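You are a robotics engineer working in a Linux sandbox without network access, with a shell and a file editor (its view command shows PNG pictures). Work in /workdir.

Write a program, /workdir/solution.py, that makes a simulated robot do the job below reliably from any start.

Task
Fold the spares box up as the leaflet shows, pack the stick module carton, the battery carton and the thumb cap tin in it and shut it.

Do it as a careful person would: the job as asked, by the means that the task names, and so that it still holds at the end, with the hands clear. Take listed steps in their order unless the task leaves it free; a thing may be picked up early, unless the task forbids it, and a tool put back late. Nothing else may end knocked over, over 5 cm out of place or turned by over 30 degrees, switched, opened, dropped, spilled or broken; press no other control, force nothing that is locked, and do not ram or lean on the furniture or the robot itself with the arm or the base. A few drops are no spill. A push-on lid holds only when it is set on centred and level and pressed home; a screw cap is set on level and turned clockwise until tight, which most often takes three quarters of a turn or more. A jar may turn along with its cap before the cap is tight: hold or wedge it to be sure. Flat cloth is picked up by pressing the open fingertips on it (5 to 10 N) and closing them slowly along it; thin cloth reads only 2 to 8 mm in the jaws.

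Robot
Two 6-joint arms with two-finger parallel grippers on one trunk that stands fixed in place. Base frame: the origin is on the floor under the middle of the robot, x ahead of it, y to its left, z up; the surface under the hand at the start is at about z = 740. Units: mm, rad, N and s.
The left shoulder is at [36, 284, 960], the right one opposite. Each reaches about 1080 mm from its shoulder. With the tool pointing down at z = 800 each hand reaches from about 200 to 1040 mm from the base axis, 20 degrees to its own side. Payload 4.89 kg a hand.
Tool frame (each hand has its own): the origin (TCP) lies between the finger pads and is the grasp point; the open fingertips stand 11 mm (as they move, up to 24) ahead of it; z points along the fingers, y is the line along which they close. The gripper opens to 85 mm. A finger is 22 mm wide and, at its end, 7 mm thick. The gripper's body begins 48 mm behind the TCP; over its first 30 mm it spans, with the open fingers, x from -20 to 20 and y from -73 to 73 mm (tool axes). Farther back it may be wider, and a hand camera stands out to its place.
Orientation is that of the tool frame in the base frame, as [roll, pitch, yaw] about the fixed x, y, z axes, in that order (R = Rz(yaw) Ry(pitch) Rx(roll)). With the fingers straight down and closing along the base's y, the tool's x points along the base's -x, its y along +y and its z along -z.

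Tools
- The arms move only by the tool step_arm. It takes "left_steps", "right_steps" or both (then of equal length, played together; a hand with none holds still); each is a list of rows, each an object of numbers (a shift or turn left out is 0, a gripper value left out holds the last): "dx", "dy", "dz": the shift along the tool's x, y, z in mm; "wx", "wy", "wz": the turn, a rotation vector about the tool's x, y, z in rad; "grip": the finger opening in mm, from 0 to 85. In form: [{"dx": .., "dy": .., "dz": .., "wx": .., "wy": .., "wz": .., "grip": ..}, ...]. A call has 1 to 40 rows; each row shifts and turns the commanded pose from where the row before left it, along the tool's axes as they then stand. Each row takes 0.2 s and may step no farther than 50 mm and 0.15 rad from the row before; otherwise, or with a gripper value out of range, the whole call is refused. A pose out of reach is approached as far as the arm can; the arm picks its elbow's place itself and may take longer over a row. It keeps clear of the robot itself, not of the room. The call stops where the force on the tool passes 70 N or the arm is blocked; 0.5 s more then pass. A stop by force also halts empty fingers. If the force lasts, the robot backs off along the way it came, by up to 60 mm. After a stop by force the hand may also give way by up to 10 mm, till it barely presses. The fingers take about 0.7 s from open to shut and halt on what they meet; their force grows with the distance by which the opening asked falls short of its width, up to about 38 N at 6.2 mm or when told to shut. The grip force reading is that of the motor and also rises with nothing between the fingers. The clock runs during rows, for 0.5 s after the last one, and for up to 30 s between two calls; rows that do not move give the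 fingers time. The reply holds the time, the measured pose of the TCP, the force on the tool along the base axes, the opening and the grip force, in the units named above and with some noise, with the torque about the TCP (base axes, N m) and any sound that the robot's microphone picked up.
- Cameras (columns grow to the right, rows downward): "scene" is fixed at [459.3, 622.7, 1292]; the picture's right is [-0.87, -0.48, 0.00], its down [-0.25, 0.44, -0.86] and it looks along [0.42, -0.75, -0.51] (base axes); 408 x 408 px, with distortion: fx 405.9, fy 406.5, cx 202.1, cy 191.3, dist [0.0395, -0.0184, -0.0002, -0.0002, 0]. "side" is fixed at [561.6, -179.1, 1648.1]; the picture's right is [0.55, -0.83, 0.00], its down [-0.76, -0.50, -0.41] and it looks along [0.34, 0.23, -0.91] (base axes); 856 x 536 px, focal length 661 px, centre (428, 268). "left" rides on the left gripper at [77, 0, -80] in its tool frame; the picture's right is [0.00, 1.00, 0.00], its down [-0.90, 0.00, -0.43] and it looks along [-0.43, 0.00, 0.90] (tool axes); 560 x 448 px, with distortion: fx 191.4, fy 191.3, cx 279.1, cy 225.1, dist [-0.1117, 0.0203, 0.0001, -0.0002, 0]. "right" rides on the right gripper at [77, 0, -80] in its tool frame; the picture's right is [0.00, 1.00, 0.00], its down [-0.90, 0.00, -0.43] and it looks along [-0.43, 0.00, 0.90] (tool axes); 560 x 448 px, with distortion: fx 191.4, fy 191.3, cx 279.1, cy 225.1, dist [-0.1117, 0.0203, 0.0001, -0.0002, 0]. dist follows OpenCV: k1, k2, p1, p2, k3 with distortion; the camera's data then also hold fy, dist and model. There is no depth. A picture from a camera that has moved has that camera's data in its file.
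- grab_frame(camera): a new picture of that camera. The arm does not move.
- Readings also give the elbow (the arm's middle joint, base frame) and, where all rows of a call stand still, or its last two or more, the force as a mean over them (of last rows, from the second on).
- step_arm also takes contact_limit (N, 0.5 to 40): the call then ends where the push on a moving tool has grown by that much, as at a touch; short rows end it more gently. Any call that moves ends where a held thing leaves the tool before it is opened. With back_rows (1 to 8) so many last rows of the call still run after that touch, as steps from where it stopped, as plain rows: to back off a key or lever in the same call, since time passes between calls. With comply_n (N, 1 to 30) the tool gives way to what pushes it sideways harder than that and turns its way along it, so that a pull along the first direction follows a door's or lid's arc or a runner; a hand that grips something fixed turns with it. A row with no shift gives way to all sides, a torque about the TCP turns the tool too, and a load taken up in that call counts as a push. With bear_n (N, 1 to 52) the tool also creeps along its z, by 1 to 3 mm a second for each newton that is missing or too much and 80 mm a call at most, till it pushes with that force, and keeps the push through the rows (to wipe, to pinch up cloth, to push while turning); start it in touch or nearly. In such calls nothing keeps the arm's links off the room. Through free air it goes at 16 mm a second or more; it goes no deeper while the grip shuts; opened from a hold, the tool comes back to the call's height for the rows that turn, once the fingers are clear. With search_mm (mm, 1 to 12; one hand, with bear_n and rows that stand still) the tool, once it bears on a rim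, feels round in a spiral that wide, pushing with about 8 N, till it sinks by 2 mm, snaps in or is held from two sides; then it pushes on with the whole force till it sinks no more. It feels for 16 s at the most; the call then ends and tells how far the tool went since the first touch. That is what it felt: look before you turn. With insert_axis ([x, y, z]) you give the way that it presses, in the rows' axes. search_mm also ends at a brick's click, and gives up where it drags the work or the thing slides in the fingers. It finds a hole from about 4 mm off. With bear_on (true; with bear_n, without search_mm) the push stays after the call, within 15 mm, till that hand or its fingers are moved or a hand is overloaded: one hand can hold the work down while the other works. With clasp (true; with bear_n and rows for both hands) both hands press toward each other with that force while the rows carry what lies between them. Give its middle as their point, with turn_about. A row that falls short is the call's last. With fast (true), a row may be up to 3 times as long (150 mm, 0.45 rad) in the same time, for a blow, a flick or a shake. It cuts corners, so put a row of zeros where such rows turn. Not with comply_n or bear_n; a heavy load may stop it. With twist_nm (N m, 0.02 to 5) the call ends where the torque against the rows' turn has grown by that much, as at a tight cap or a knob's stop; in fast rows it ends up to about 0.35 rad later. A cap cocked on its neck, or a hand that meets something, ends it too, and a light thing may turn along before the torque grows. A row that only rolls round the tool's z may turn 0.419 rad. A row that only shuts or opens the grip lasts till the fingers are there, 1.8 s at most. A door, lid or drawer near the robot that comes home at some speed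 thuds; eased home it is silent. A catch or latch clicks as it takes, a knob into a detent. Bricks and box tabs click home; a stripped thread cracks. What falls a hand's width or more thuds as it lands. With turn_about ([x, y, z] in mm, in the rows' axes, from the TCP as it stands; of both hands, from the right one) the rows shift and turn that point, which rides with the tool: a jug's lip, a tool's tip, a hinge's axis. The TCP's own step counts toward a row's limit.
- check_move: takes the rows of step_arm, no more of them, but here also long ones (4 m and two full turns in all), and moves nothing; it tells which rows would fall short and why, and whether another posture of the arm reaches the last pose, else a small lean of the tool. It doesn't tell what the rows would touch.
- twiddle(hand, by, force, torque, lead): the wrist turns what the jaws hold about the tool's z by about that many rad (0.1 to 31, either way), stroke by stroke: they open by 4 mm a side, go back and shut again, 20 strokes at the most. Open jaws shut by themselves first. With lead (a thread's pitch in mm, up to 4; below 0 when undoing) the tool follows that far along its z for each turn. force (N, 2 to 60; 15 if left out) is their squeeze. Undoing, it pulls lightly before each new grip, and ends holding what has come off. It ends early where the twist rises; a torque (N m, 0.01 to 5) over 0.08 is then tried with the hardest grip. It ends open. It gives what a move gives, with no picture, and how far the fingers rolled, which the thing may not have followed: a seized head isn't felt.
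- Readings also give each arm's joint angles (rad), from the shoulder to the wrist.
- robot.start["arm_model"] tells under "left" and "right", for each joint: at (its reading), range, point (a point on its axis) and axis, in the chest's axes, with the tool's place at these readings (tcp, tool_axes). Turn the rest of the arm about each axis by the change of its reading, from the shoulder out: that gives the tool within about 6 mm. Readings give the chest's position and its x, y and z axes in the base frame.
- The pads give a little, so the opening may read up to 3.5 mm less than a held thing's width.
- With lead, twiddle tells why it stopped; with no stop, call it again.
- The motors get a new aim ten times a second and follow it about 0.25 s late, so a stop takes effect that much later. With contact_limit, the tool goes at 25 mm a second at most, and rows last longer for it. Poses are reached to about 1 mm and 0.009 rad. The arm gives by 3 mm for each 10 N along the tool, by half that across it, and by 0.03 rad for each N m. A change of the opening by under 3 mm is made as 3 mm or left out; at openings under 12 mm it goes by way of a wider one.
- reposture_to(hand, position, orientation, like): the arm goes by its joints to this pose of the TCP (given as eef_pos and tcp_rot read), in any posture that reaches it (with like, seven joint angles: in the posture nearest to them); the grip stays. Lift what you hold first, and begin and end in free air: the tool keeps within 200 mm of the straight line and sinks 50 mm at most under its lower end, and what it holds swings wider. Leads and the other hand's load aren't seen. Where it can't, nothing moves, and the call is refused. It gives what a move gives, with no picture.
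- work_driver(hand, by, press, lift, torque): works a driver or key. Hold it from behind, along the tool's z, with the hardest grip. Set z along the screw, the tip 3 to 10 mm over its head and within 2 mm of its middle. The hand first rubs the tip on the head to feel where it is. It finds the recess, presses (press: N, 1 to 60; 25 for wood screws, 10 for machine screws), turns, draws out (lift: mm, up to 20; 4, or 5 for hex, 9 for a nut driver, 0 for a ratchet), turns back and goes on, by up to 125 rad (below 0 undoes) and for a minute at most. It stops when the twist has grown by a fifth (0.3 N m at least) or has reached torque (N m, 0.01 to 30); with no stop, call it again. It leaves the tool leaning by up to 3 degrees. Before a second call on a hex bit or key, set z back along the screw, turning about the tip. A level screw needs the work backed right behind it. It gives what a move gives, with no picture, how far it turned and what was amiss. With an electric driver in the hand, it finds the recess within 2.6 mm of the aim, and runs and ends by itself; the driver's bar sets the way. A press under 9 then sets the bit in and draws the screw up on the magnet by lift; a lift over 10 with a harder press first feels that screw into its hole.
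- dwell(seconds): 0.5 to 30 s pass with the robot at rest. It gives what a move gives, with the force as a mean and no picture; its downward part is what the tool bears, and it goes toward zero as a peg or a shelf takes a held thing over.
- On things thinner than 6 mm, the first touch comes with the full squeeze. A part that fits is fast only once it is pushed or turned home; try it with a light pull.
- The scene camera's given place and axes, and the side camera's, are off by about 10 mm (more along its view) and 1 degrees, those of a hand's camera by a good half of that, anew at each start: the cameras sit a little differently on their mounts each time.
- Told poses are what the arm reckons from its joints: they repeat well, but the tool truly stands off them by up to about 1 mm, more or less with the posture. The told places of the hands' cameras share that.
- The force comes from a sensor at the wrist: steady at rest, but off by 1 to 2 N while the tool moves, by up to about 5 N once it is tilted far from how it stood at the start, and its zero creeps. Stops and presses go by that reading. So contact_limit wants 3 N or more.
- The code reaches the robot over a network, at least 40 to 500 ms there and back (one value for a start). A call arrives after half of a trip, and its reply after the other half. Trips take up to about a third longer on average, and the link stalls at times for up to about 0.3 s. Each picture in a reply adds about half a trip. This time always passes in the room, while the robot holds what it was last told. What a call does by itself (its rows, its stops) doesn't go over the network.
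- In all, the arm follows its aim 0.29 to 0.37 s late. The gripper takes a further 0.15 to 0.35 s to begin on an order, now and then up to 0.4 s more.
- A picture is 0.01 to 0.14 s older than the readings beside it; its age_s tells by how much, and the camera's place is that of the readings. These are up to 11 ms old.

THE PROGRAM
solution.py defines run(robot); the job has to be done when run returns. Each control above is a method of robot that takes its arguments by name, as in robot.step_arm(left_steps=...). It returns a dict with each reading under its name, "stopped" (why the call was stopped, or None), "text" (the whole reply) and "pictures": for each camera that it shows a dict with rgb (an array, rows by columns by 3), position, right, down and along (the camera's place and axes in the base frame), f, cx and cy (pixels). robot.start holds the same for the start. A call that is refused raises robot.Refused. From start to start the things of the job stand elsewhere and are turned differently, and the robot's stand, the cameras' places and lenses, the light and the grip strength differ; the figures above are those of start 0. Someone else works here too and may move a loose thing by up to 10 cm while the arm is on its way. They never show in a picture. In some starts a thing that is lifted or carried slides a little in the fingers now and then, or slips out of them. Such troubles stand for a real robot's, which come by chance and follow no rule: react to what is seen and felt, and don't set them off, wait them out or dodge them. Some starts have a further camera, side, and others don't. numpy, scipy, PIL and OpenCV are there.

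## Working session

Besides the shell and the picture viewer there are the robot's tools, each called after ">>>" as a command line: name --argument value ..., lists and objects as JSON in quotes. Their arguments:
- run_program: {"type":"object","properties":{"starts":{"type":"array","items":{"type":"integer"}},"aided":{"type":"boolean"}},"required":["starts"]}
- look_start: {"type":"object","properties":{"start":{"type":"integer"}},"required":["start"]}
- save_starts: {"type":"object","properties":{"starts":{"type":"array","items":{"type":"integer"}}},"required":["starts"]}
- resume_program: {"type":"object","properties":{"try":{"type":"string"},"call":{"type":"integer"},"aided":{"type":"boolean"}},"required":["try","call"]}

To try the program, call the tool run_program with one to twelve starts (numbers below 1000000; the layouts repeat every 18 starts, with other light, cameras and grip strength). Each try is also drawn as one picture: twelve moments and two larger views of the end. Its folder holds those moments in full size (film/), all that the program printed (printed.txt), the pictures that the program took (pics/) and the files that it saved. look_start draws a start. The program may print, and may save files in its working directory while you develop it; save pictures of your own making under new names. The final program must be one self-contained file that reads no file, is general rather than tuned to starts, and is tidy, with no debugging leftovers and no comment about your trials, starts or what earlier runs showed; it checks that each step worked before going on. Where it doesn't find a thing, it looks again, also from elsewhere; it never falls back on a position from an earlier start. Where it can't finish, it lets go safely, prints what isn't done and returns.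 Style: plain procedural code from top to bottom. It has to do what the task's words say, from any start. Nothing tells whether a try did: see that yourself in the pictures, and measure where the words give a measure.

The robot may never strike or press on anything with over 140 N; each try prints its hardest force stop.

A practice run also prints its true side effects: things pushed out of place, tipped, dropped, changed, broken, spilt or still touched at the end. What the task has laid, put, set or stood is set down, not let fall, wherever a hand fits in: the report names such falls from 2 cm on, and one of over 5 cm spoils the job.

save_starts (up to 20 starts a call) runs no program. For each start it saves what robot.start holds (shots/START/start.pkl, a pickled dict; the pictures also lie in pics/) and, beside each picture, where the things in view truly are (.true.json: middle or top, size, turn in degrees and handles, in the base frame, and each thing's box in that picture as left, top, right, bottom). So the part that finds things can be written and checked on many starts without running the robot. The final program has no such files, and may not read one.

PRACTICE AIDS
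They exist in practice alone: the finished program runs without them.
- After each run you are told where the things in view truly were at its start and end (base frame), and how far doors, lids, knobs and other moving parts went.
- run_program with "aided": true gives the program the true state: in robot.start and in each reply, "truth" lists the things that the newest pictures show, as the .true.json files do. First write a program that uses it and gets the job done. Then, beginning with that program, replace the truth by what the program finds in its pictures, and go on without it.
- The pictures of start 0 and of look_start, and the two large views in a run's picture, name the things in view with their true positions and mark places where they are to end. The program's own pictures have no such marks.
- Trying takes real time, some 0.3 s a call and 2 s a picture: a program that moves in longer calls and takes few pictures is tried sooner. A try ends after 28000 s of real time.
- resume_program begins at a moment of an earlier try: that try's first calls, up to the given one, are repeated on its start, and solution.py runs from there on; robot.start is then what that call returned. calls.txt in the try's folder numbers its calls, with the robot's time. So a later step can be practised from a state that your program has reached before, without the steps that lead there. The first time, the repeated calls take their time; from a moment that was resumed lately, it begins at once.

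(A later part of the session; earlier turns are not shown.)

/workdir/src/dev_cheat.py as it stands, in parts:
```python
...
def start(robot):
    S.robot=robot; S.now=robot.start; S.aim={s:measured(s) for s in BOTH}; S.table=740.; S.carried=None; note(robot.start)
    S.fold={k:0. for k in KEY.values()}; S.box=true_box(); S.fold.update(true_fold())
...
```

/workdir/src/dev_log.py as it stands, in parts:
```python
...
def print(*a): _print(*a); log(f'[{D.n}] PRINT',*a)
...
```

View /workdir/runs/079_start1029/film.png

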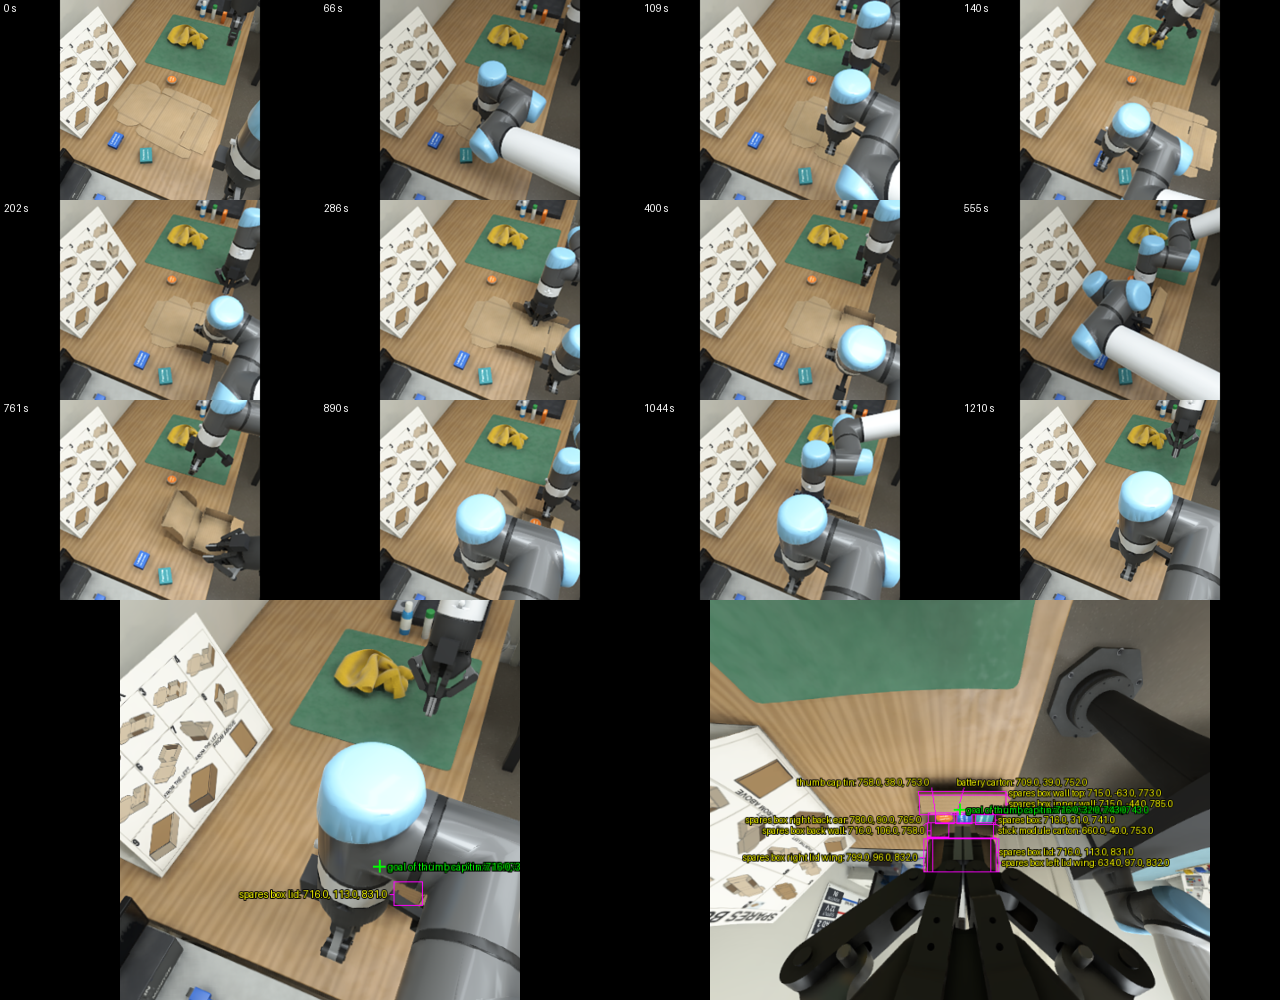

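```bash
cd /workdir/runs/079_start1029 && ls; ls pics | wc -l; ls pics | grep png | tr '\n' ' '; echo; head -5 calls.txt; wc calls.txt
```

```text
calls.txt
film
film.png
pics
printed.txt
solution.py
148
000_left.png 000_right.png 000_scene.png 000_side.png 002_left.png 003_right.png 007_left.png 010_left.png 013_left.png 017_right.png 019_right.png 022_right.png 036_right.png 043_right.png 049_right.png 055_left.png 060_left.png 074_left.png 084_left.png 102_left.png 111_right.png 130_right.png 137_right.png 141_left.png 150_left.png 160_left.png 169_left.png 178_right.png 187_right.png 196_right.png 202_right.png 207_left.png 216_right.png 249_right.png 252_right.png 257_left.png 265_left.png 276_left.png 285_left.png 303_left.png 311_right.png 329_right.png 338_left.png 355_left.png 360_left.png 370_right.png 374_left.png 375_right.png 379_left.png 385_left.png 393_left.png 397_left.png 403_left.png 410_left.png 415_right.png 421_right.png 428_right.png 432_right.png 441_right.png 449_left.png 450_right.png 454_right.png 463_right.png 486_right.png 492_left.png 493_right.png 497_right.png 506_right.png 527_right.png 533_left.png 534_right.png 538_right.png 546_right.png 567_right.png 
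1 2.6 s step_arm
2 2.8 s grab_frame
3 3.7 s grab_frame
4 20.2 s step_arm
5 23.6 s step_arm
  517  2068 10908 calls.txt
```

```bash
cd /workdir && cat mont.py; python - <<'E'
from PIL import Image, ImageDraw
d='runs/079_start1029/pics/'
names=['249_right','252_right','257_left','265_left','276_left','285_left','360_left','370_right','379_left']
W,H=560,448
im=Image.new('RGB',(W*3,H*3))
for i,n in enumerate(names):
    p=Image.open(d+n+'.png'); ImageDraw.Draw(p).text((5,5),n,fill='yellow'); im.paste(p,((i%3)*W,(i//3)*H))
im.save('m1029a.png')
E
cat src/dev_log.py src/dev_r.py; cat mkd; cat R
```

```text
import sys
from PIL import Image
# usage: mont.py out cols scale files...
out,cols,sc=sys.argv[1],int(sys.argv[2]),float(sys.argv[3]); fs=sys.argv[4:]
ims=[Image.open(f).convert('RGB') for f in fs]
ims=[i.resize((int(i.width*sc),int(i.height*sc)),Image.LANCZOS) for i in ims]
w=max(i.width for i in ims);h=max(i.height for i in ims)
W=Image.new('RGB',(w*cols,h*((len(ims)+cols-1)//cols)))
for k,i in enumerate(ims): W.paste(i,((k%cols)*w,(k//cols)*h))
W.save(out)

# ---- dev: vision logging on top of dev_truth helpers
_take_view=take_view
def take_view(s):
    pic=call('grab_frame',camera=HAND[s])['pictures'][HAND[s]]; record(s,pic,'v'); return view_from(s,pic)
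_see_box=see_box
def see_box(view,unsure):
    t=time.process_time(); ok=_see_box(view,unsure); o=f"[{D.n}] see{view.hand} ok={ok} c={clarity(view,S.box,S.fold):.2f} {time.process_time()-t:.1f}s box={S.box.round(1).tolist()}"
    o+=' '+' '.join(f"{SH[n]}={S.fold[k]:.0f}" for n,k in KEY.items() if any(k in c[0] for c in unsure))
    if S.fold[FLOOR]>3: o+=f" tilt={S.fold[FLOOR]:.1f}/{D.T['spares box']['tilt'] if D.T else ''}"
    if D.T:
        tf=true_fold(); e=S.box-true_box()
        if np.abs(e).max()>1.5: o+=f" ERR {e.round(1).tolist()}"
        o+=''.join(f" !{SH[n]} {S.fold[k]:.0f}/{tf[k]:.0f}" for n,k in KEY.items() if k in tf and abs(tf[k]-S.fold[k])>6)
    log(o.replace(', ',',')); return ok
_see_items=see_items
def see_items(s,names):
    seen=_see_items(s,names); o=f"[{D.n}] items{s}"
    for n in names:
        o+=f" {n[:4]}="+(str(np.r_[item_place(n)[:2],wrap(S.item[n][2]-S.box[2],180)].round().astype(int).tolist()) if n in seen else '-')
        if n in seen and n in D.seen:
            e=S.item[n]-(D.T[n]['centre'][:2]+[D.T[n]['yaw']]); e[2]=0 if ITEMS[n].round else wrap(e[2],180)
            if np.abs(e).max()>4: o+=f" ERR{e.round().tolist()}"
    log(o.replace(', ',',')); return seen
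_calibrate=calibrate
def calibrate(views,box):
    ok=_calibrate(views,box); log(f"[{D.n}] calib {ok} table={S.table:.1f} box={S.box.round(1)} err={(S.box-true_box()).round(1) if D.T else ''} c={[round(float(clarity(v,S.box,S.fold)),2) for v in views]} m={[S.mount[s].round(1).tolist() for s in BOTH]}"); return ok
_carry_out=carry_out
def carry_out(name):
    ok=_carry_out(name); log(f"[{D.n}] == {name} {ok} t={S.now['t']:.0f}"+(f" edges {S.front},{S.left}" if 'blank' in name and ok else '')); pickle.dump({k:v for k,v in vars(S).items() if k not in('robot','now')},open(f'S_{D.n:04d}.pkl','wb')); return ok
_print=print
def print(*a): _print(*a); log(f'[{D.n}] PRINT',*a)
traced('roll_front','pinch_front','press_tabs_home','shut_lid','grip_side','tip_tray','free_side','set_down','let_go')
_run=run
def run(robot):
    note(robot.start); _run(robot)
_descend=descend
def descend(s,w):
    n=D.n; z=force(s)
    try: _descend(s,w)
    finally:
        if D.n>n+1 or S.now['stopped']: state(f'descend stop {S.now["stopped"]} from F{z.round()}')

def restore(robot,path):
    vars(S).update(pickle.load(open(path,'rb'))); S.robot=robot; S.now=robot.start; note(robot.start); D.n=0
    S.aim={s:measured(s) for s in BOTH}; S.fold.setdefault(FLOOR,0.0)
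def run(robot):
    restore(robot,'/workdir/runs/070_start212/S_0245.pkl')
    for n in list(STEPS)[4:]:
        if not carry_out(n): break
    let_go()
#!/bin/bash
cd /workdir; ./mk a_head b_move c_vision c_items d_fold e_pack f_run dev_truth dev_log "$@"
#!/bin/bash
# summary of runs with this prefix
for d in /workdir/runs/$1_*; do echo "--- $(basename $d)"; grep -E "PRINT|gap|ok=False|descend|stopped|== |set_down.*False|pinch_front.*False" $d/log.txt | grep -v -E "== .* True|left the tool; the" | sed 's/box=\[[^]]*\]//' | cut -c1-${2:-150} | head -${3:-14}; grep "== shut" $d/log.txt; done
```

View /workdir/m1029a.png

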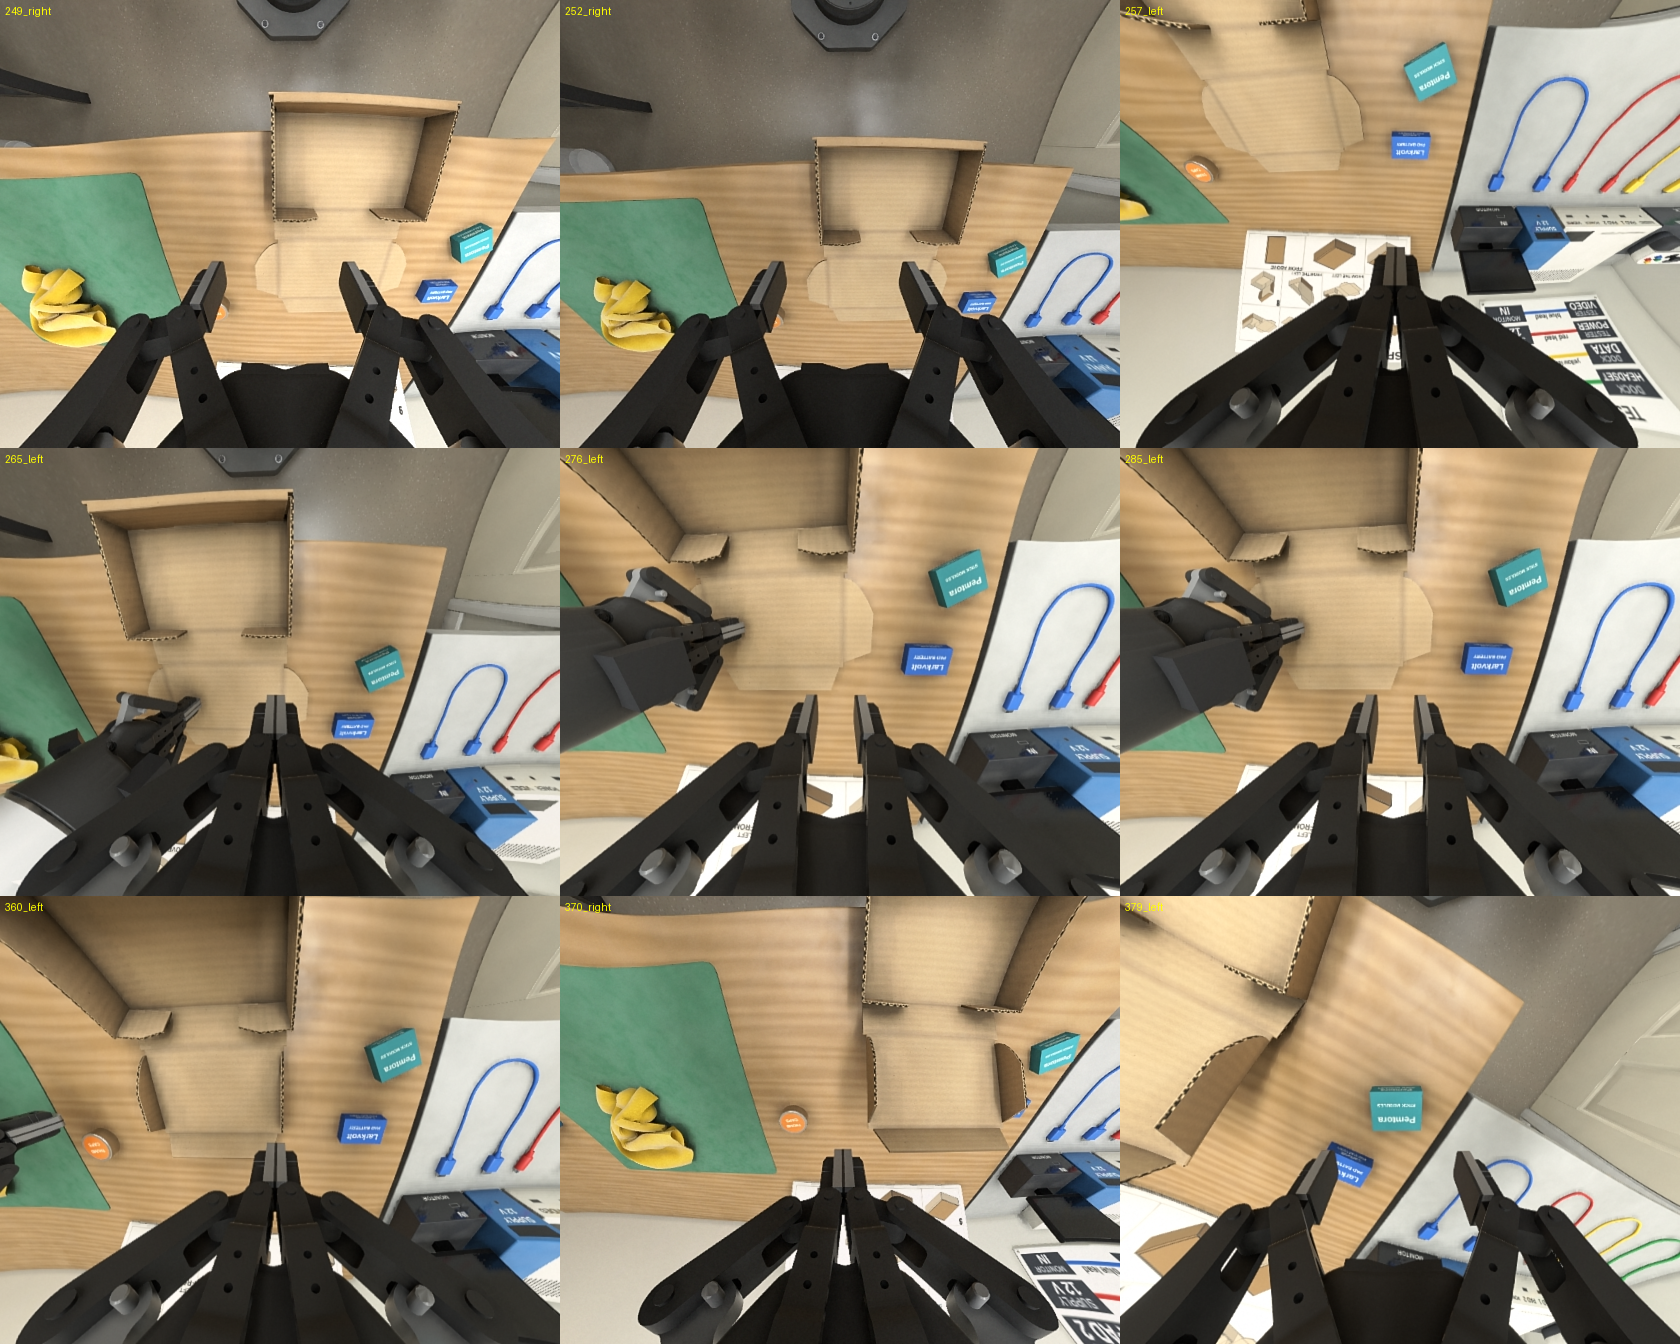

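```bash
cd /workdir && cat src/dev_truth.py; sed -n 214,280p runs/079_start1029/calls.txt | tr '\n' ';'; grep -h -A3 "press_tabs_home" runs/078_*/log.txt | cut -c1-220 | head -40; grep -h "heard" runs/07[5-8]_*/log.txt | cut -c1-200 | head -40
```

```text
# ---- dev: logging + truth
import pickle, time
np.set_printoptions(suppress=True)
LOG=open('log.txt','w')
def log(*a): LOG.write(' '.join(map(str,a))+'\n'); LOG.flush()
D=SimpleNamespace(T={},seen=[],n=0,recs=[])
KEY={'left side':('side',1),'right side':('side',-1),'left front ear':('front ear',1),'right front ear':('front ear',-1),'left back ear':('back ear',1),'right back ear':('back ear',-1),'front wall':('front',0),'wall top':('top',0),'inner wall':('inner',0),'back wall':('back',0),'lid':('lid',0),'left lid wing':('wing',1),'right lid wing':('wing',-1),'lid flap':('flap',0)}
SH={'left side':'Ls','right side':'Rs','left front ear':'Lfe','right front ear':'Rfe','left back ear':'Lbe','right back ear':'Rbe','front wall':'fw','wall top':'wt','inner wall':'iw','back wall':'bw','lid':'lid','left lid wing':'Lw','right lid wing':'Rw','lid flap':'tk'}
PIV={'spares box':(0,0),'front wall':(-61.7,0),'back wall':(61.8,0),'left side':(0,86.4),'right side':(0,-86.4)}
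def note(r):
    if 'truth' not in r: return
    for t in r['truth']: D.T[t['name'].replace('spares box ','')]=t
    D.seen=[t['name'].replace('spares box ','') for t in r['truth']]
def true_box():
    b=D.T['spares box']; A=[];Q=[]
    for n,p in PIV.items():
        if n in D.seen: A.append(tipped((*p,1.25),b['tilt'] if b['tilt']>3 else 0)[:2]); Q.append(D.T[n].get('pivot',D.T[n]['centre'])[:2])
    if not A: A=[(0,0)]; Q=[b['centre'][:2]]
    A=np.array(A,float);Q=np.array(Q,float); a=A-A.mean(0); q=Q-Q.mean(0); y0=b['yaw']+90
    y=np.degrees(np.arctan2((a[:,0]*q[:,1]-a[:,1]*q[:,0]).sum(),(a*q).sum())) if len(A)>2 else y0
    y=y0+float(np.clip(wrap(y-y0),-.5,.5))
    return np.r_[Q.mean(0)-rot('z',y)[:2,:2]@A.mean(0),wrap(y)]
def true_fold():
    f={KEY[n]:D.T[n]['now'] for n in KEY if n in D.seen}
    if BACK in f: f[BACK]-=D.T['spares box']['tilt']
    return f
def state(tag=''):
    o=f"[{D.n}] {tag} t={S.now['t']:.0f}"
    if D.T:
        o+=f" box={true_box().round(1).tolist()}/{D.T['spares box']['tilt']} "+' '.join(f"{SH[n]}={D.T[n]['now']:.0f}" for n in SH if n in D.seen and abs(D.T[n]['now'])>0.6)
    if hasattr(S,'box'):
        for s in BOTH: o+=f" |{HAND[s][0]} {where(s,np.zeros(3)).round().astype(int).tolist()} F{force(s).round().astype(int).tolist()} w{opening(s):.1f}"
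    log(o.replace(', ',','))
_call=call
def call(name,**kw):
    r=_call(name,**kw); D.n+=1; note(r)
    if name=='check_move' or name=='grab_frame': return r
    if r['stopped'] and 'as much as was asked' in r['stopped']: return r
    for l in r['text'].split('\n'):
        if not l.startswith(('t:','left_','right_','chest','left joints allow','right joints allow','stops so far')): log(f'   [{D.n}] >',l[:170])
    return r
def balls(p,R,w):
    e=reach(w); k=64+9*w/85; Q=[]
    for y in (-1,1):
        Q+=[(x,y*(w/2+3),e-z,5) for x in (-7,7) for z in (4,14,24,34)]
        Q+=[(0,y*(w/2+14),e-46,14),(0,y*((w/2+14+k-14)/2),(e-46-58)/2,15),(0,y*(k-13),-60,15),(0,y*(k-25),-78,18),(0,y*22,-62,21)]
    Q+=[(0,0,z,r) for z,r in ((-88,38),(-110,45),(-135,45),(-165,43),(-195,43),(-225,47),(-255,47),(-275,45))]
    Q+=[(82,0,-90,24),(60,0,-108,14)]
    Q=np.array(Q,float); return p+Q[:,:3]@R.T,Q[:,3]
_plan=plan_rows
def plan_rows(paths,speed,turn):
    rows,heading=_plan(paths,speed,turn); at={s:[S.aim[s][0].copy(),S.aim[s][1].copy(),opening(s)] for s in BOTH}; m=1e9
    for i in range(len(heading)):
        for s in paths:
            r=rows[s][i]; at[s][0]=at[s][0]+at[s][1]@[r['dx'],r['dy'],r['dz']]; at[s][1]=at[s][1]@Rotation.from_rotvec([r['wx'],r['wy'],r['wz']]).as_matrix(); at[s][2]=r.get('grip',at[s][2])
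        (P,a),(Q,b)=balls(*at[1]),balls(*at[-1]); m=min(m,(np.linalg.norm(P[:,None]-Q[None],axis=2)-a[:,None]-b[None]).min())
    if m<6: log(f'   [{D.n+1}] ! hand gap',round(m,1))
    return rows,heading
def record(s,pic,tag):
    rec=dict(n=D.n,s=s,tag=tag,pic={k:v for k,v in pic.items()},tool={k:measured(k) for k in BOTH},width={k:opening(k) for k in BOTH},
        prior=(S.box.copy(),dict(S.fold)),mount=dict(S.mount),table=S.table)
    if D.T: rec.update(box=true_box(),fold=true_fold(),allfold={KEY[n]:D.T[n]['now'] for n in KEY if n in D.T},T={k:D.T[k] for k in D.T if 'carton' in k or 'tin' in k})
    pickle.dump(rec,open(f'look_{D.n:04d}.pkl','wb'))
def traced(*names):
    for n in names:
        def mk(f,n):
            def w(*a,**k):
                r=f(*a,**k); state(n+str([x for x in a if isinstance(x,(int,str))])+('' if r is None else '->'+str(r)[:40].replace('\n',' '))); return r
            return w
        if n in globals(): globals()[n]=mk(globals()[n],n)
D.split=False
_move=move
def move(paths,*a,**k):
    if not D.split or k.get('bear_n'): return _move(paths,*a,**k)
    n=max(len(p) for p in paths.values())
    for i in range(n):
        if i and all(np.allclose(p[min(i,len(p)-1)][0],p[min(i-1,len(p)-1)][0]) for p in paths.values()): continue
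        r=_move({s:[p[min(i,len(p)-1)]]*3 for s,p in paths.items()},*a,**k); state('.')
        if r!='done': return r
    return r
214 514.6 s grab_frame;215 516.8 s step_arm;216 518.7 s step_arm;217 522.7 s step_arm;218 522.9 s grab_frame;219 524.6 s step_arm;220 525.9 s step_arm;221 527.9 s step_arm;222 532.0 s step_arm;223 534.7 s step_arm;224 536.8 s step_arm;225 539.9 s step_arm;226 540.1 s grab_frame;227 544.5 s step_arm;228 546.5 s step_arm;229 548.7 s step_arm;230 554.8 s step_arm;231 560.5 s dwell;232 565.1 s step_arm;233 566.9 s step_arm;234 568.1 s step_arm;235 570.6 s step_arm;236 570.8 s grab_frame;237 573.6 s step_arm;238 575.2 s step_arm;239 577.2 s step_arm;240 579.3 s step_arm;241 582.1 s step_arm;242 584.1 s step_arm;243 586.2 s step_arm;244 586.4 s grab_frame;245 589.0 s step_arm;246 590.8 s step_arm;247 592.1 s step_arm;248 593.3 s step_arm;249 594.5 s step_arm;250 595.6 s step_arm;251 597.2 s step_arm;252 598.5 s step_arm;253 601.5 s step_arm;254 602.9 s step_arm;255 604.8 s step_arm;256 607.4 s step_arm;257 609.7 s step_arm;258 614.4 s dwell;259 616.4 s step_arm;260 618.6 s step_arm;261 618.8 s grab_frame;262 621.5 s step_arm;263 623.3 s step_arm;264 625.3 s step_arm;265 630.2 s step_arm;266 633.0 s step_arm;267 635.1 s step_arm;268 640.2 s step_arm;269 640.4 s grab_frame;270 643.1 s step_arm;271 645.0 s step_arm;272 646.2 s step_arm;273 647.4 s step_arm;274 648.7 s step_arm;275 649.7 s step_arm;276 651.3 s step_arm;277 652.6 s step_arm;278 655.6 s step_arm;279 657.0 s step_arm;280 658.9 s step_arm;[242] press_tabs_home[-1] t=613 box=[684.8,22.6,0.2]/0 Ls=90 Rs=92 Lfe=90 Rfe=90 Lbe=88 Rbe=88 fw=89 wt=93 iw=86 |l [-58,160,109] F[-1,-1,0] w29.7 |r [-64,-160,110] F[1,-1,1] w0.0
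[244] see-1 ok=True c=0.43 0.5s box=[684.0,22.3,0.4] fw=91 wt=92 iw=86
[244] == lock the front wall True t=618
[247] see-1 ok=True c=0.43 0.3s box=[684.1,22.0,0.5] 
--
[217] press_tabs_home[-1] t=563 box=[683.4,20.4,-0.5]/0 Ls=90 Rs=91 Lfe=90 Rfe=90 Lbe=88 Rbe=88 fw=89 wt=95 iw=85 |l [-58,160,110] F[1,0,0] w29.9 |r [-63,-160,110] F[0,1,1] w0.0
[219] see-1 ok=True c=0.38 0.6s box=[682.9,20.1,-0.5] fw=91 wt=92 iw=87
[219] == lock the front wall True t=568
[222] see-1 ok=True c=0.35 0.3s box=[682.9,19.7,-0.6] 
--
[216] press_tabs_home[-1] t=538 box=[686.2,21.8,0.0]/0 Ls=90 Rs=92 Lfe=90 Rfe=90 Lbe=88 Rbe=88 fw=89 wt=93 iw=86 |l [-58,160,109] F[1,0,0] w30.4 |r [-62,-161,110] F[-1,0,0] w0.0
[218] see-1 ok=True c=0.38 0.6s box=[686.5,22.3,-0.6] fw=90 wt=92 iw=87
[218] == lock the front wall True t=542
[221] see-1 ok=True c=0.37 0.3s box=[686.3,21.7,-0.7] 
--
[237] press_tabs_home[-1] t=600 box=[684.2,20.2,-0.0]/0 Ls=90 Rs=92 Lfe=90 Rfe=90 Lbe=87 Rbe=89 fw=89 wt=94 iw=85 |l [-58,159,109] F[-1,0,0] w30.4 |r [-63,-160,109] F[0,0,1] w0.0
[239] see-1 ok=True c=0.34 0.6s box=[683.9,20.8,-0.3] fw=91 wt=92 iw=87
[239] == lock the front wall True t=604
[242] see-1 ok=True c=0.33 0.3s box=[684.3,20.0,-0.3] 
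   [208] > heard: click, click
   [220] > heard: click, click
   [227] > heard: click, click
   [234] > heard: click, click
   [231] > heard: click, click
   [257] > heard: click, click
   [236] > heard: click, click
   [212] > heard: click, click
   [210] > heard: click, click
   [230] > heard: click, click
```

```bash
cd /workdir && sed -n 178,214p runs/079_start1029/calls.txt | tr '\n' ';'; grep -n grab runs/079_start1029/calls.txt | awk '{print $1}' | cut -d: -f1 | tr '\n' ' '
cat > solution.py <<'E'
def run(robot):
    print(robot.start['text'][-300:])
    for cam in ('right','left','scene'):
        r=robot.grab_frame(camera=cam)
        for t in r['truth']:
            if any(k in t['name'] for k in ('front wall','wall top','inner wall')): print(cam,t['name'],t['now'])
E
```

```text
178 417.6 s step_arm;179 419.7 s step_arm;180 422.8 s step_arm;181 423.0 s grab_frame;182 430.7 s step_arm;183 433.1 s step_arm;184 435.2 s step_arm;185 437.7 s step_arm;186 439.7 s step_arm;187 445.8 s step_arm;188 451.4 s step_arm;189 453.8 s step_arm;190 456.3 s step_arm;191 458.3 s step_arm;192 460.3 s step_arm;193 461.6 s step_arm;194 467.3 s dwell;195 468.7 s step_arm;196 470.3 s step_arm;197 476.4 s step_arm;198 481.6 s step_arm;199 483.0 s step_arm;200 485.1 s step_arm;201 486.6 s step_arm;202 488.0 s step_arm;203 490.5 s step_arm;204 493.4 s step_arm;205 496.0 s step_arm;206 497.9 s step_arm;207 499.0 s step_arm;208 500.2 s step_arm;209 503.9 s step_arm;210 509.0 s step_arm;211 509.2 s grab_frame;212 512.6 s step_arm;213 514.4 s step_arm;214 514.6 s grab_frame;2 3 6 8 10 13 15 17 28 33 38 42 47 58 66 81 89 105 111 115 123 131 139 147 155 163 169 173 181 211 214 218 226 236 244 261 269 286 294 310 315 324 328 329 333 339 346 350 356 363 367 373 380 384 392 400 401 405 413 435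 441 442 446 454 474 480 481 485 493 513 
```

>>> resume_program --try "079_start1029" --call 214 --aided true

```text
start 1029: the program ran to its end; ended at 516 s after 3 calls; force stops 0; side effects: none; picture: runs/080_start1029/film.png
truly, at the start (base frame, mm): spares box middle [789.0, 7.0, 741.0], turned -98.0 degrees; stick module carton middle [833.0, 188.0, 750.0], turned -65.0 degrees; spares box inside top [791.0, 7.0, 743.0], turned -98.0 degrees; battery carton middle [960.0, 176.0, 749.0], turned -92.0 degrees; thumb cap tin middle [866.0, -169.0, 750.0], turned -83.0 degrees; spares box right front ear middle [691.0, -89.0, 741.0], turned to -0.0 degrees (shut 90.0, open 0.0); spares box right side middle [775.0, -100.0, 741.0], turned to 0.0 degrees (shut 90.0, open 0.0); spares box left front ear middle [719.0, 125.0, 741.0], turned to -0.0 degrees (shut 90.0, open 0.0); spares box right back ear middle [857.0, -111.0, 741.0], turned to 0.0 degrees (shut 90.0, open 0.0); spares box inner wall middle [658.0, 25.0, 741.0], turned to 0.0 degrees (shut 90.0, open 0.0); spares box front wall middle [707.0, 18.0, 741.0], turned to -0.0 degrees (shut 90.0, open 0.0); spares box wall top middle [682.0, 21.0, 741.0], turned to -0.0 degrees (shut 90.0, open 0.0); spares box left side middle [804.0, 114.0, 741.0], turned to 0.0 degrees (shut 90.0, open 0.0); blue lead middle [808.0, 414.0, 742.0]; spares box back wall middle [872.0, -4.0, 741.0], turned to -0.0 degrees (shut 90.0, open 0.0); spares box right lid wing middle [939.0, -111.0, 741.0], turned to 0.0 degrees (shut 90.0, open 0.0)
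truly, at the end (base frame, mm): spares box middle [634.0, 23.0, 741.0], turned -91.0 degrees; stick module carton middle [746.0, 230.0, 750.0], turned -62.0 degrees; spares box inside top [635.0, 23.0, 743.0], turned -91.0 degrees; battery carton middle [841.0, 208.0, 749.0], turned -92.0 degrees; thumb cap tin middle [866.0, -169.0, 750.0], turned -83.0 degrees; spares box right side middle [633.0, -63.0, 763.0], turned to 92.0 degrees (shut 90.0, open 0.0); spares box right back ear middle [692.0, -39.0, 762.0], turned to 87.1 degrees (shut 90.0, open 0.0); spares box wall top middle [575.0, 23.0, 786.0], turned to 70.4 degrees (shut 90.0, open 0.0); spares box right front ear middle [575.0, -35.0, 762.0], turned to 89.6 degrees (shut 90.0, open 0.0); spares box left front ear middle [576.0, 83.0, 764.0], turned to 89.5 degrees (shut 90.0, open 0.0); spares box inner wall middle [580.0, 23.0, 766.0], turned to 105.5 degrees (shut 90.0, open 0.0); spares box left side middle [635.0, 110.0, 763.0], turned to 88.8 degrees (shut 90.0, open 0.0); spares box front wall middle [572.0, 23.0, 763.0], turned to 89.5 degrees (shut 90.0, open 0.0); spares box back wall middle [717.0, 22.0, 742.0], turned to 0.1 degrees (shut 90.0, open 0.0); spares box left back ear middle [693.0, 85.0, 763.0], turned to 89.0 degrees (shut 90.0, open 0.0); spares box right lid wing middle [797.0, -77.0, 742.0], turned to 0.0 degrees (shut 90.0, open 0.0)
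truly, parts that move: spares box right front ear turns from 90 (shut) to 0 (open) degrees: -0 at the start, -27.5 to 153.2 on the way, 89.6 at the end; spares box right side turns from 90 (shut) to 0 (open) degrees: 0 at the start, -0.1 to 145.9 on the way, 92 at the end; spares box left front ear turns from 90 (shut) to 0 (open) degrees: -0 at the start, -27.1 to 153.4 on the way, 89.5 at the end; spares box right back ear turns from 90 (shut) to 0 (open) degrees: 0 at the start, -27.4 to 150.4 on the way, 87.1 at the end; spares box inner wall turns from 90 (shut) to 0 (open) degrees: 0 at the start, 0 to 107.1 on the way, 105.5 at the end; spares box front wall turns from 90 (shut) to 0 (open) degrees: -0 at the start, -1.8 to 91.3 on the way, 89.5 at the end; spares box wall top turns from 90 (shut) to 0 (open) degrees: -0 at the start, -0 to 97.9 on the way, 70.4 at the end; spares box left side turns from 90 (shut) to 0 (open) degrees: 0 at the start, -0.1 to 145.8 on the way, 88.8 at the end
taken
right spares box wall top 70.4
right spares box inner wall 105.5
right spares box front wall 89.5
left spares box wall top 70.4
left spares box inner wall 105.5
left spares box front wall 89.5
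scene spares box wall top 70.4
scene spares box inner wall 105.5
scene spares box front wall 89.5
```

```bash
cd /workdir && cat > solution.py <<'E'
def run(robot):
    print(robot.start['text'][:900])
    for cam in ('right','left'):
        r=robot.grab_frame(camera=cam)
        for t in r['truth']:
            if any(k in t['name'] for k in ('front wall','wall top','inner wall')): print(cam,t['name'],t['now'])
E
grep -h "pinch_front\|roll_front" runs/07[0-8]_*/log.txt runs/068*/log.txt | sed 's/Ls=.*fw/fw/' | cut -c1-170 | grep pinch
```

```text
[219] pinch_front[1]->True t=548 box=[634.8,20.4,0.6]/0 fw=90 wt=70 iw=110 |l [-58,45,38] F[-2,1,-2] w9.2 |r [17,-48,13] F[-5,-3,51] w86.8
[217] pinch_front[1]->True t=488 box=[631.2,20.2,0.8]/0 fw=90 wt=69 iw=111 |l [-59,46,37] F[-4,1,-4] w9.6 |r [18,-47,15] F[-2,-5,52] w83.6
[230] pinch_front[1]->True t=544 box=[636.4,21.8,-1.0]/0 fw=90 wt=67 iw=113 |l [-58,45,38] F[0,1,-2] w9.2 |r [16,-47,13] F[-5,-3,51] w85.6
[248] pinch_front[1]->True t=556 box=[636.6,22.4,1.1]/0 fw=90 wt=65 iw=115 |l [-58,45,37] F[3,0,-3] w9.2 |r [17,-49,15] F[-5,-4,52] w82.4
[236] pinch_front[1]->True t=538 box=[636.6,22.4,-0.4]/0 fw=90 wt=64 iw=116 |l [-58,45,37] F[4,0,0] w9.2 |r [17,-47,15] F[-5,-2,53] w82.1
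[241] pinch_front[1]->True t=536 box=[638.4,22.0,-1.7]/0 fw=90 wt=70 iw=111 |l [-58,45,38] F[4,0,0] w9.2 |r [17,-48,15] F[-4,-1,51] w82.5
[201] pinch_front[1]->True t=476 box=[635.4,19.8,1.7]/0 fw=90 wt=68 iw=112 |l [-59,45,38] F[3,-1,0] w9.1 |r [16,-49,13] F[-7,-2,52] w86.8
[214] pinch_front[1]->True t=556 box=[633.4,24.2,-0.2]/0 fw=90 wt=71 iw=109 |l [-59,45,37] F[6,-1,-4] w9.5 |r [16,-48,13] F[-7,-3,53] w86.8
[220] pinch_front[1]->True t=551 box=[633.8,20.6,0.6]/0 fw=90 wt=68 iw=112 |l [-58,45,38] F[4,1,-3] w9.6 |r [16,-47,12] F[-6,-3,53] w86.4
[228] pinch_front[1]->True t=578 box=[638.8,22.2,1.2]/0 fw=90 wt=71 iw=109 |l [-58,45,38] F[1,0,-2] w9.1 |r [16,-48,13] F[-7,-2,53] w86.8
[223] pinch_front[1]->True t=524 box=[636.0,114.8,0.4]/0 fw=90 wt=64 iw=116 |l [-57,45,37] F[4,0,0] w9.1 |r [18,-47,15] F[-4,-3,53] w81.6
[249] pinch_front[1]->True t=583 box=[636.6,22.2,1.0]/0 fw=90 wt=67 iw=113 |l [-58,45,37] F[3,0,-4] w9.4 |r [17,-48,13] F[-6,-2,51] w86.6
[229] pinch_front[1]->True t=581 box=[637.2,22.4,1.3]/0 fw=90 wt=67 iw=113 |l [-57,45,38] F[4,-1,-1] w9.1 |r [18,-47,13] F[-4,-5,53] w86.4
[204] pinch_front[1]->True t=530 box=[635.2,22.2,-0.0]/0 fw=90 wt=66 iw=114 |l [-58,45,38] F[8,-1,0] w9.2 |r [18,-48,15] F[-3,0,52] w83.3
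[203] pinch_front[1]->True t=508 box=[632.6,22.0,1.7]/0 fw=90 wt=67 iw=113 |l [-58,45,38] F[1,-1,-1] w9.2 |r [17,-48,15] F[-4,-4,51] w82.8
[224] pinch_front[1]->True t=567 box=[635.4,22.8,-1.0]/0 fw=90 wt=70 iw=110 |l [-58,45,37] F[3,-1,-5] w9.2 |r [17,-49,13] F[-7,-2,52] w86.8
[220] pinch_front[1]->True t=629 box=[636.6,22.2,-1.0]/0 fw=90 wt=67 iw=113 |l [-57,45,38] F[3,-3,-2] w9.2 |r [17,-47,13] F[-2,-3,51] w86.4
[222] pinch_front[1]->True t=586 box=[634.6,22.6,-1.6]/0 fw=90 wt=69 iw=111 |l [-57,45,39] F[4,0,-2] w9.1 |r [17,-48,14] F[-5,2,53] w83.2
[218] pinch_front[1]->True t=596 box=[636.4,21.6,0.4]/0 fw=90 wt=66 iw=114 |l [-57,45,37] F[7,0,0] w9.4 |r [16,-48,12] F[-9,1,52] w86.8
[235] pinch_front[1]->True t=658 box=[634.6,22.8,-0.2]/0 fw=90 wt=65 iw=115 |l [-58,45,38] F[5,0,0] w9.2 |r [18,-48,14] F[-6,-5,53] w84.4
[215] pinch_front[1]->True t=589 box=[634.6,21.8,0.2]/0 fw=90 wt=69 iw=111 |l [-58,45,37] F[-1,1,-5] w9.1 |r [18,-48,15] F[-4,-6,53] w82.1
[202] pinch_front[1]->True t=564 box=[637.6,24.4,-2.3]/0 fw=90 wt=70 iw=110 |l [-58,45,37] F[1,-1,-5] w9.2 |r [16,-47,13] F[-7,-1,52] w86.8
[218] pinch_front[1]->True t=587 box=[635.4,20.8,1.7]/0 fw=90 wt=68 iw=112 |l [-58,45,38] F[5,0,0] w9.6 |r [16,-48,14] F[-3,-2,52] w86.4
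[220] pinch_front[1]->True t=621 box=[632.0,121.4,-0.6]/0 fw=90 wt=68 iw=112 |l [-58,45,38] F[0,2,-2] w9.1 |r [18,-48,14] F[-3,-5,50] w85.2
```

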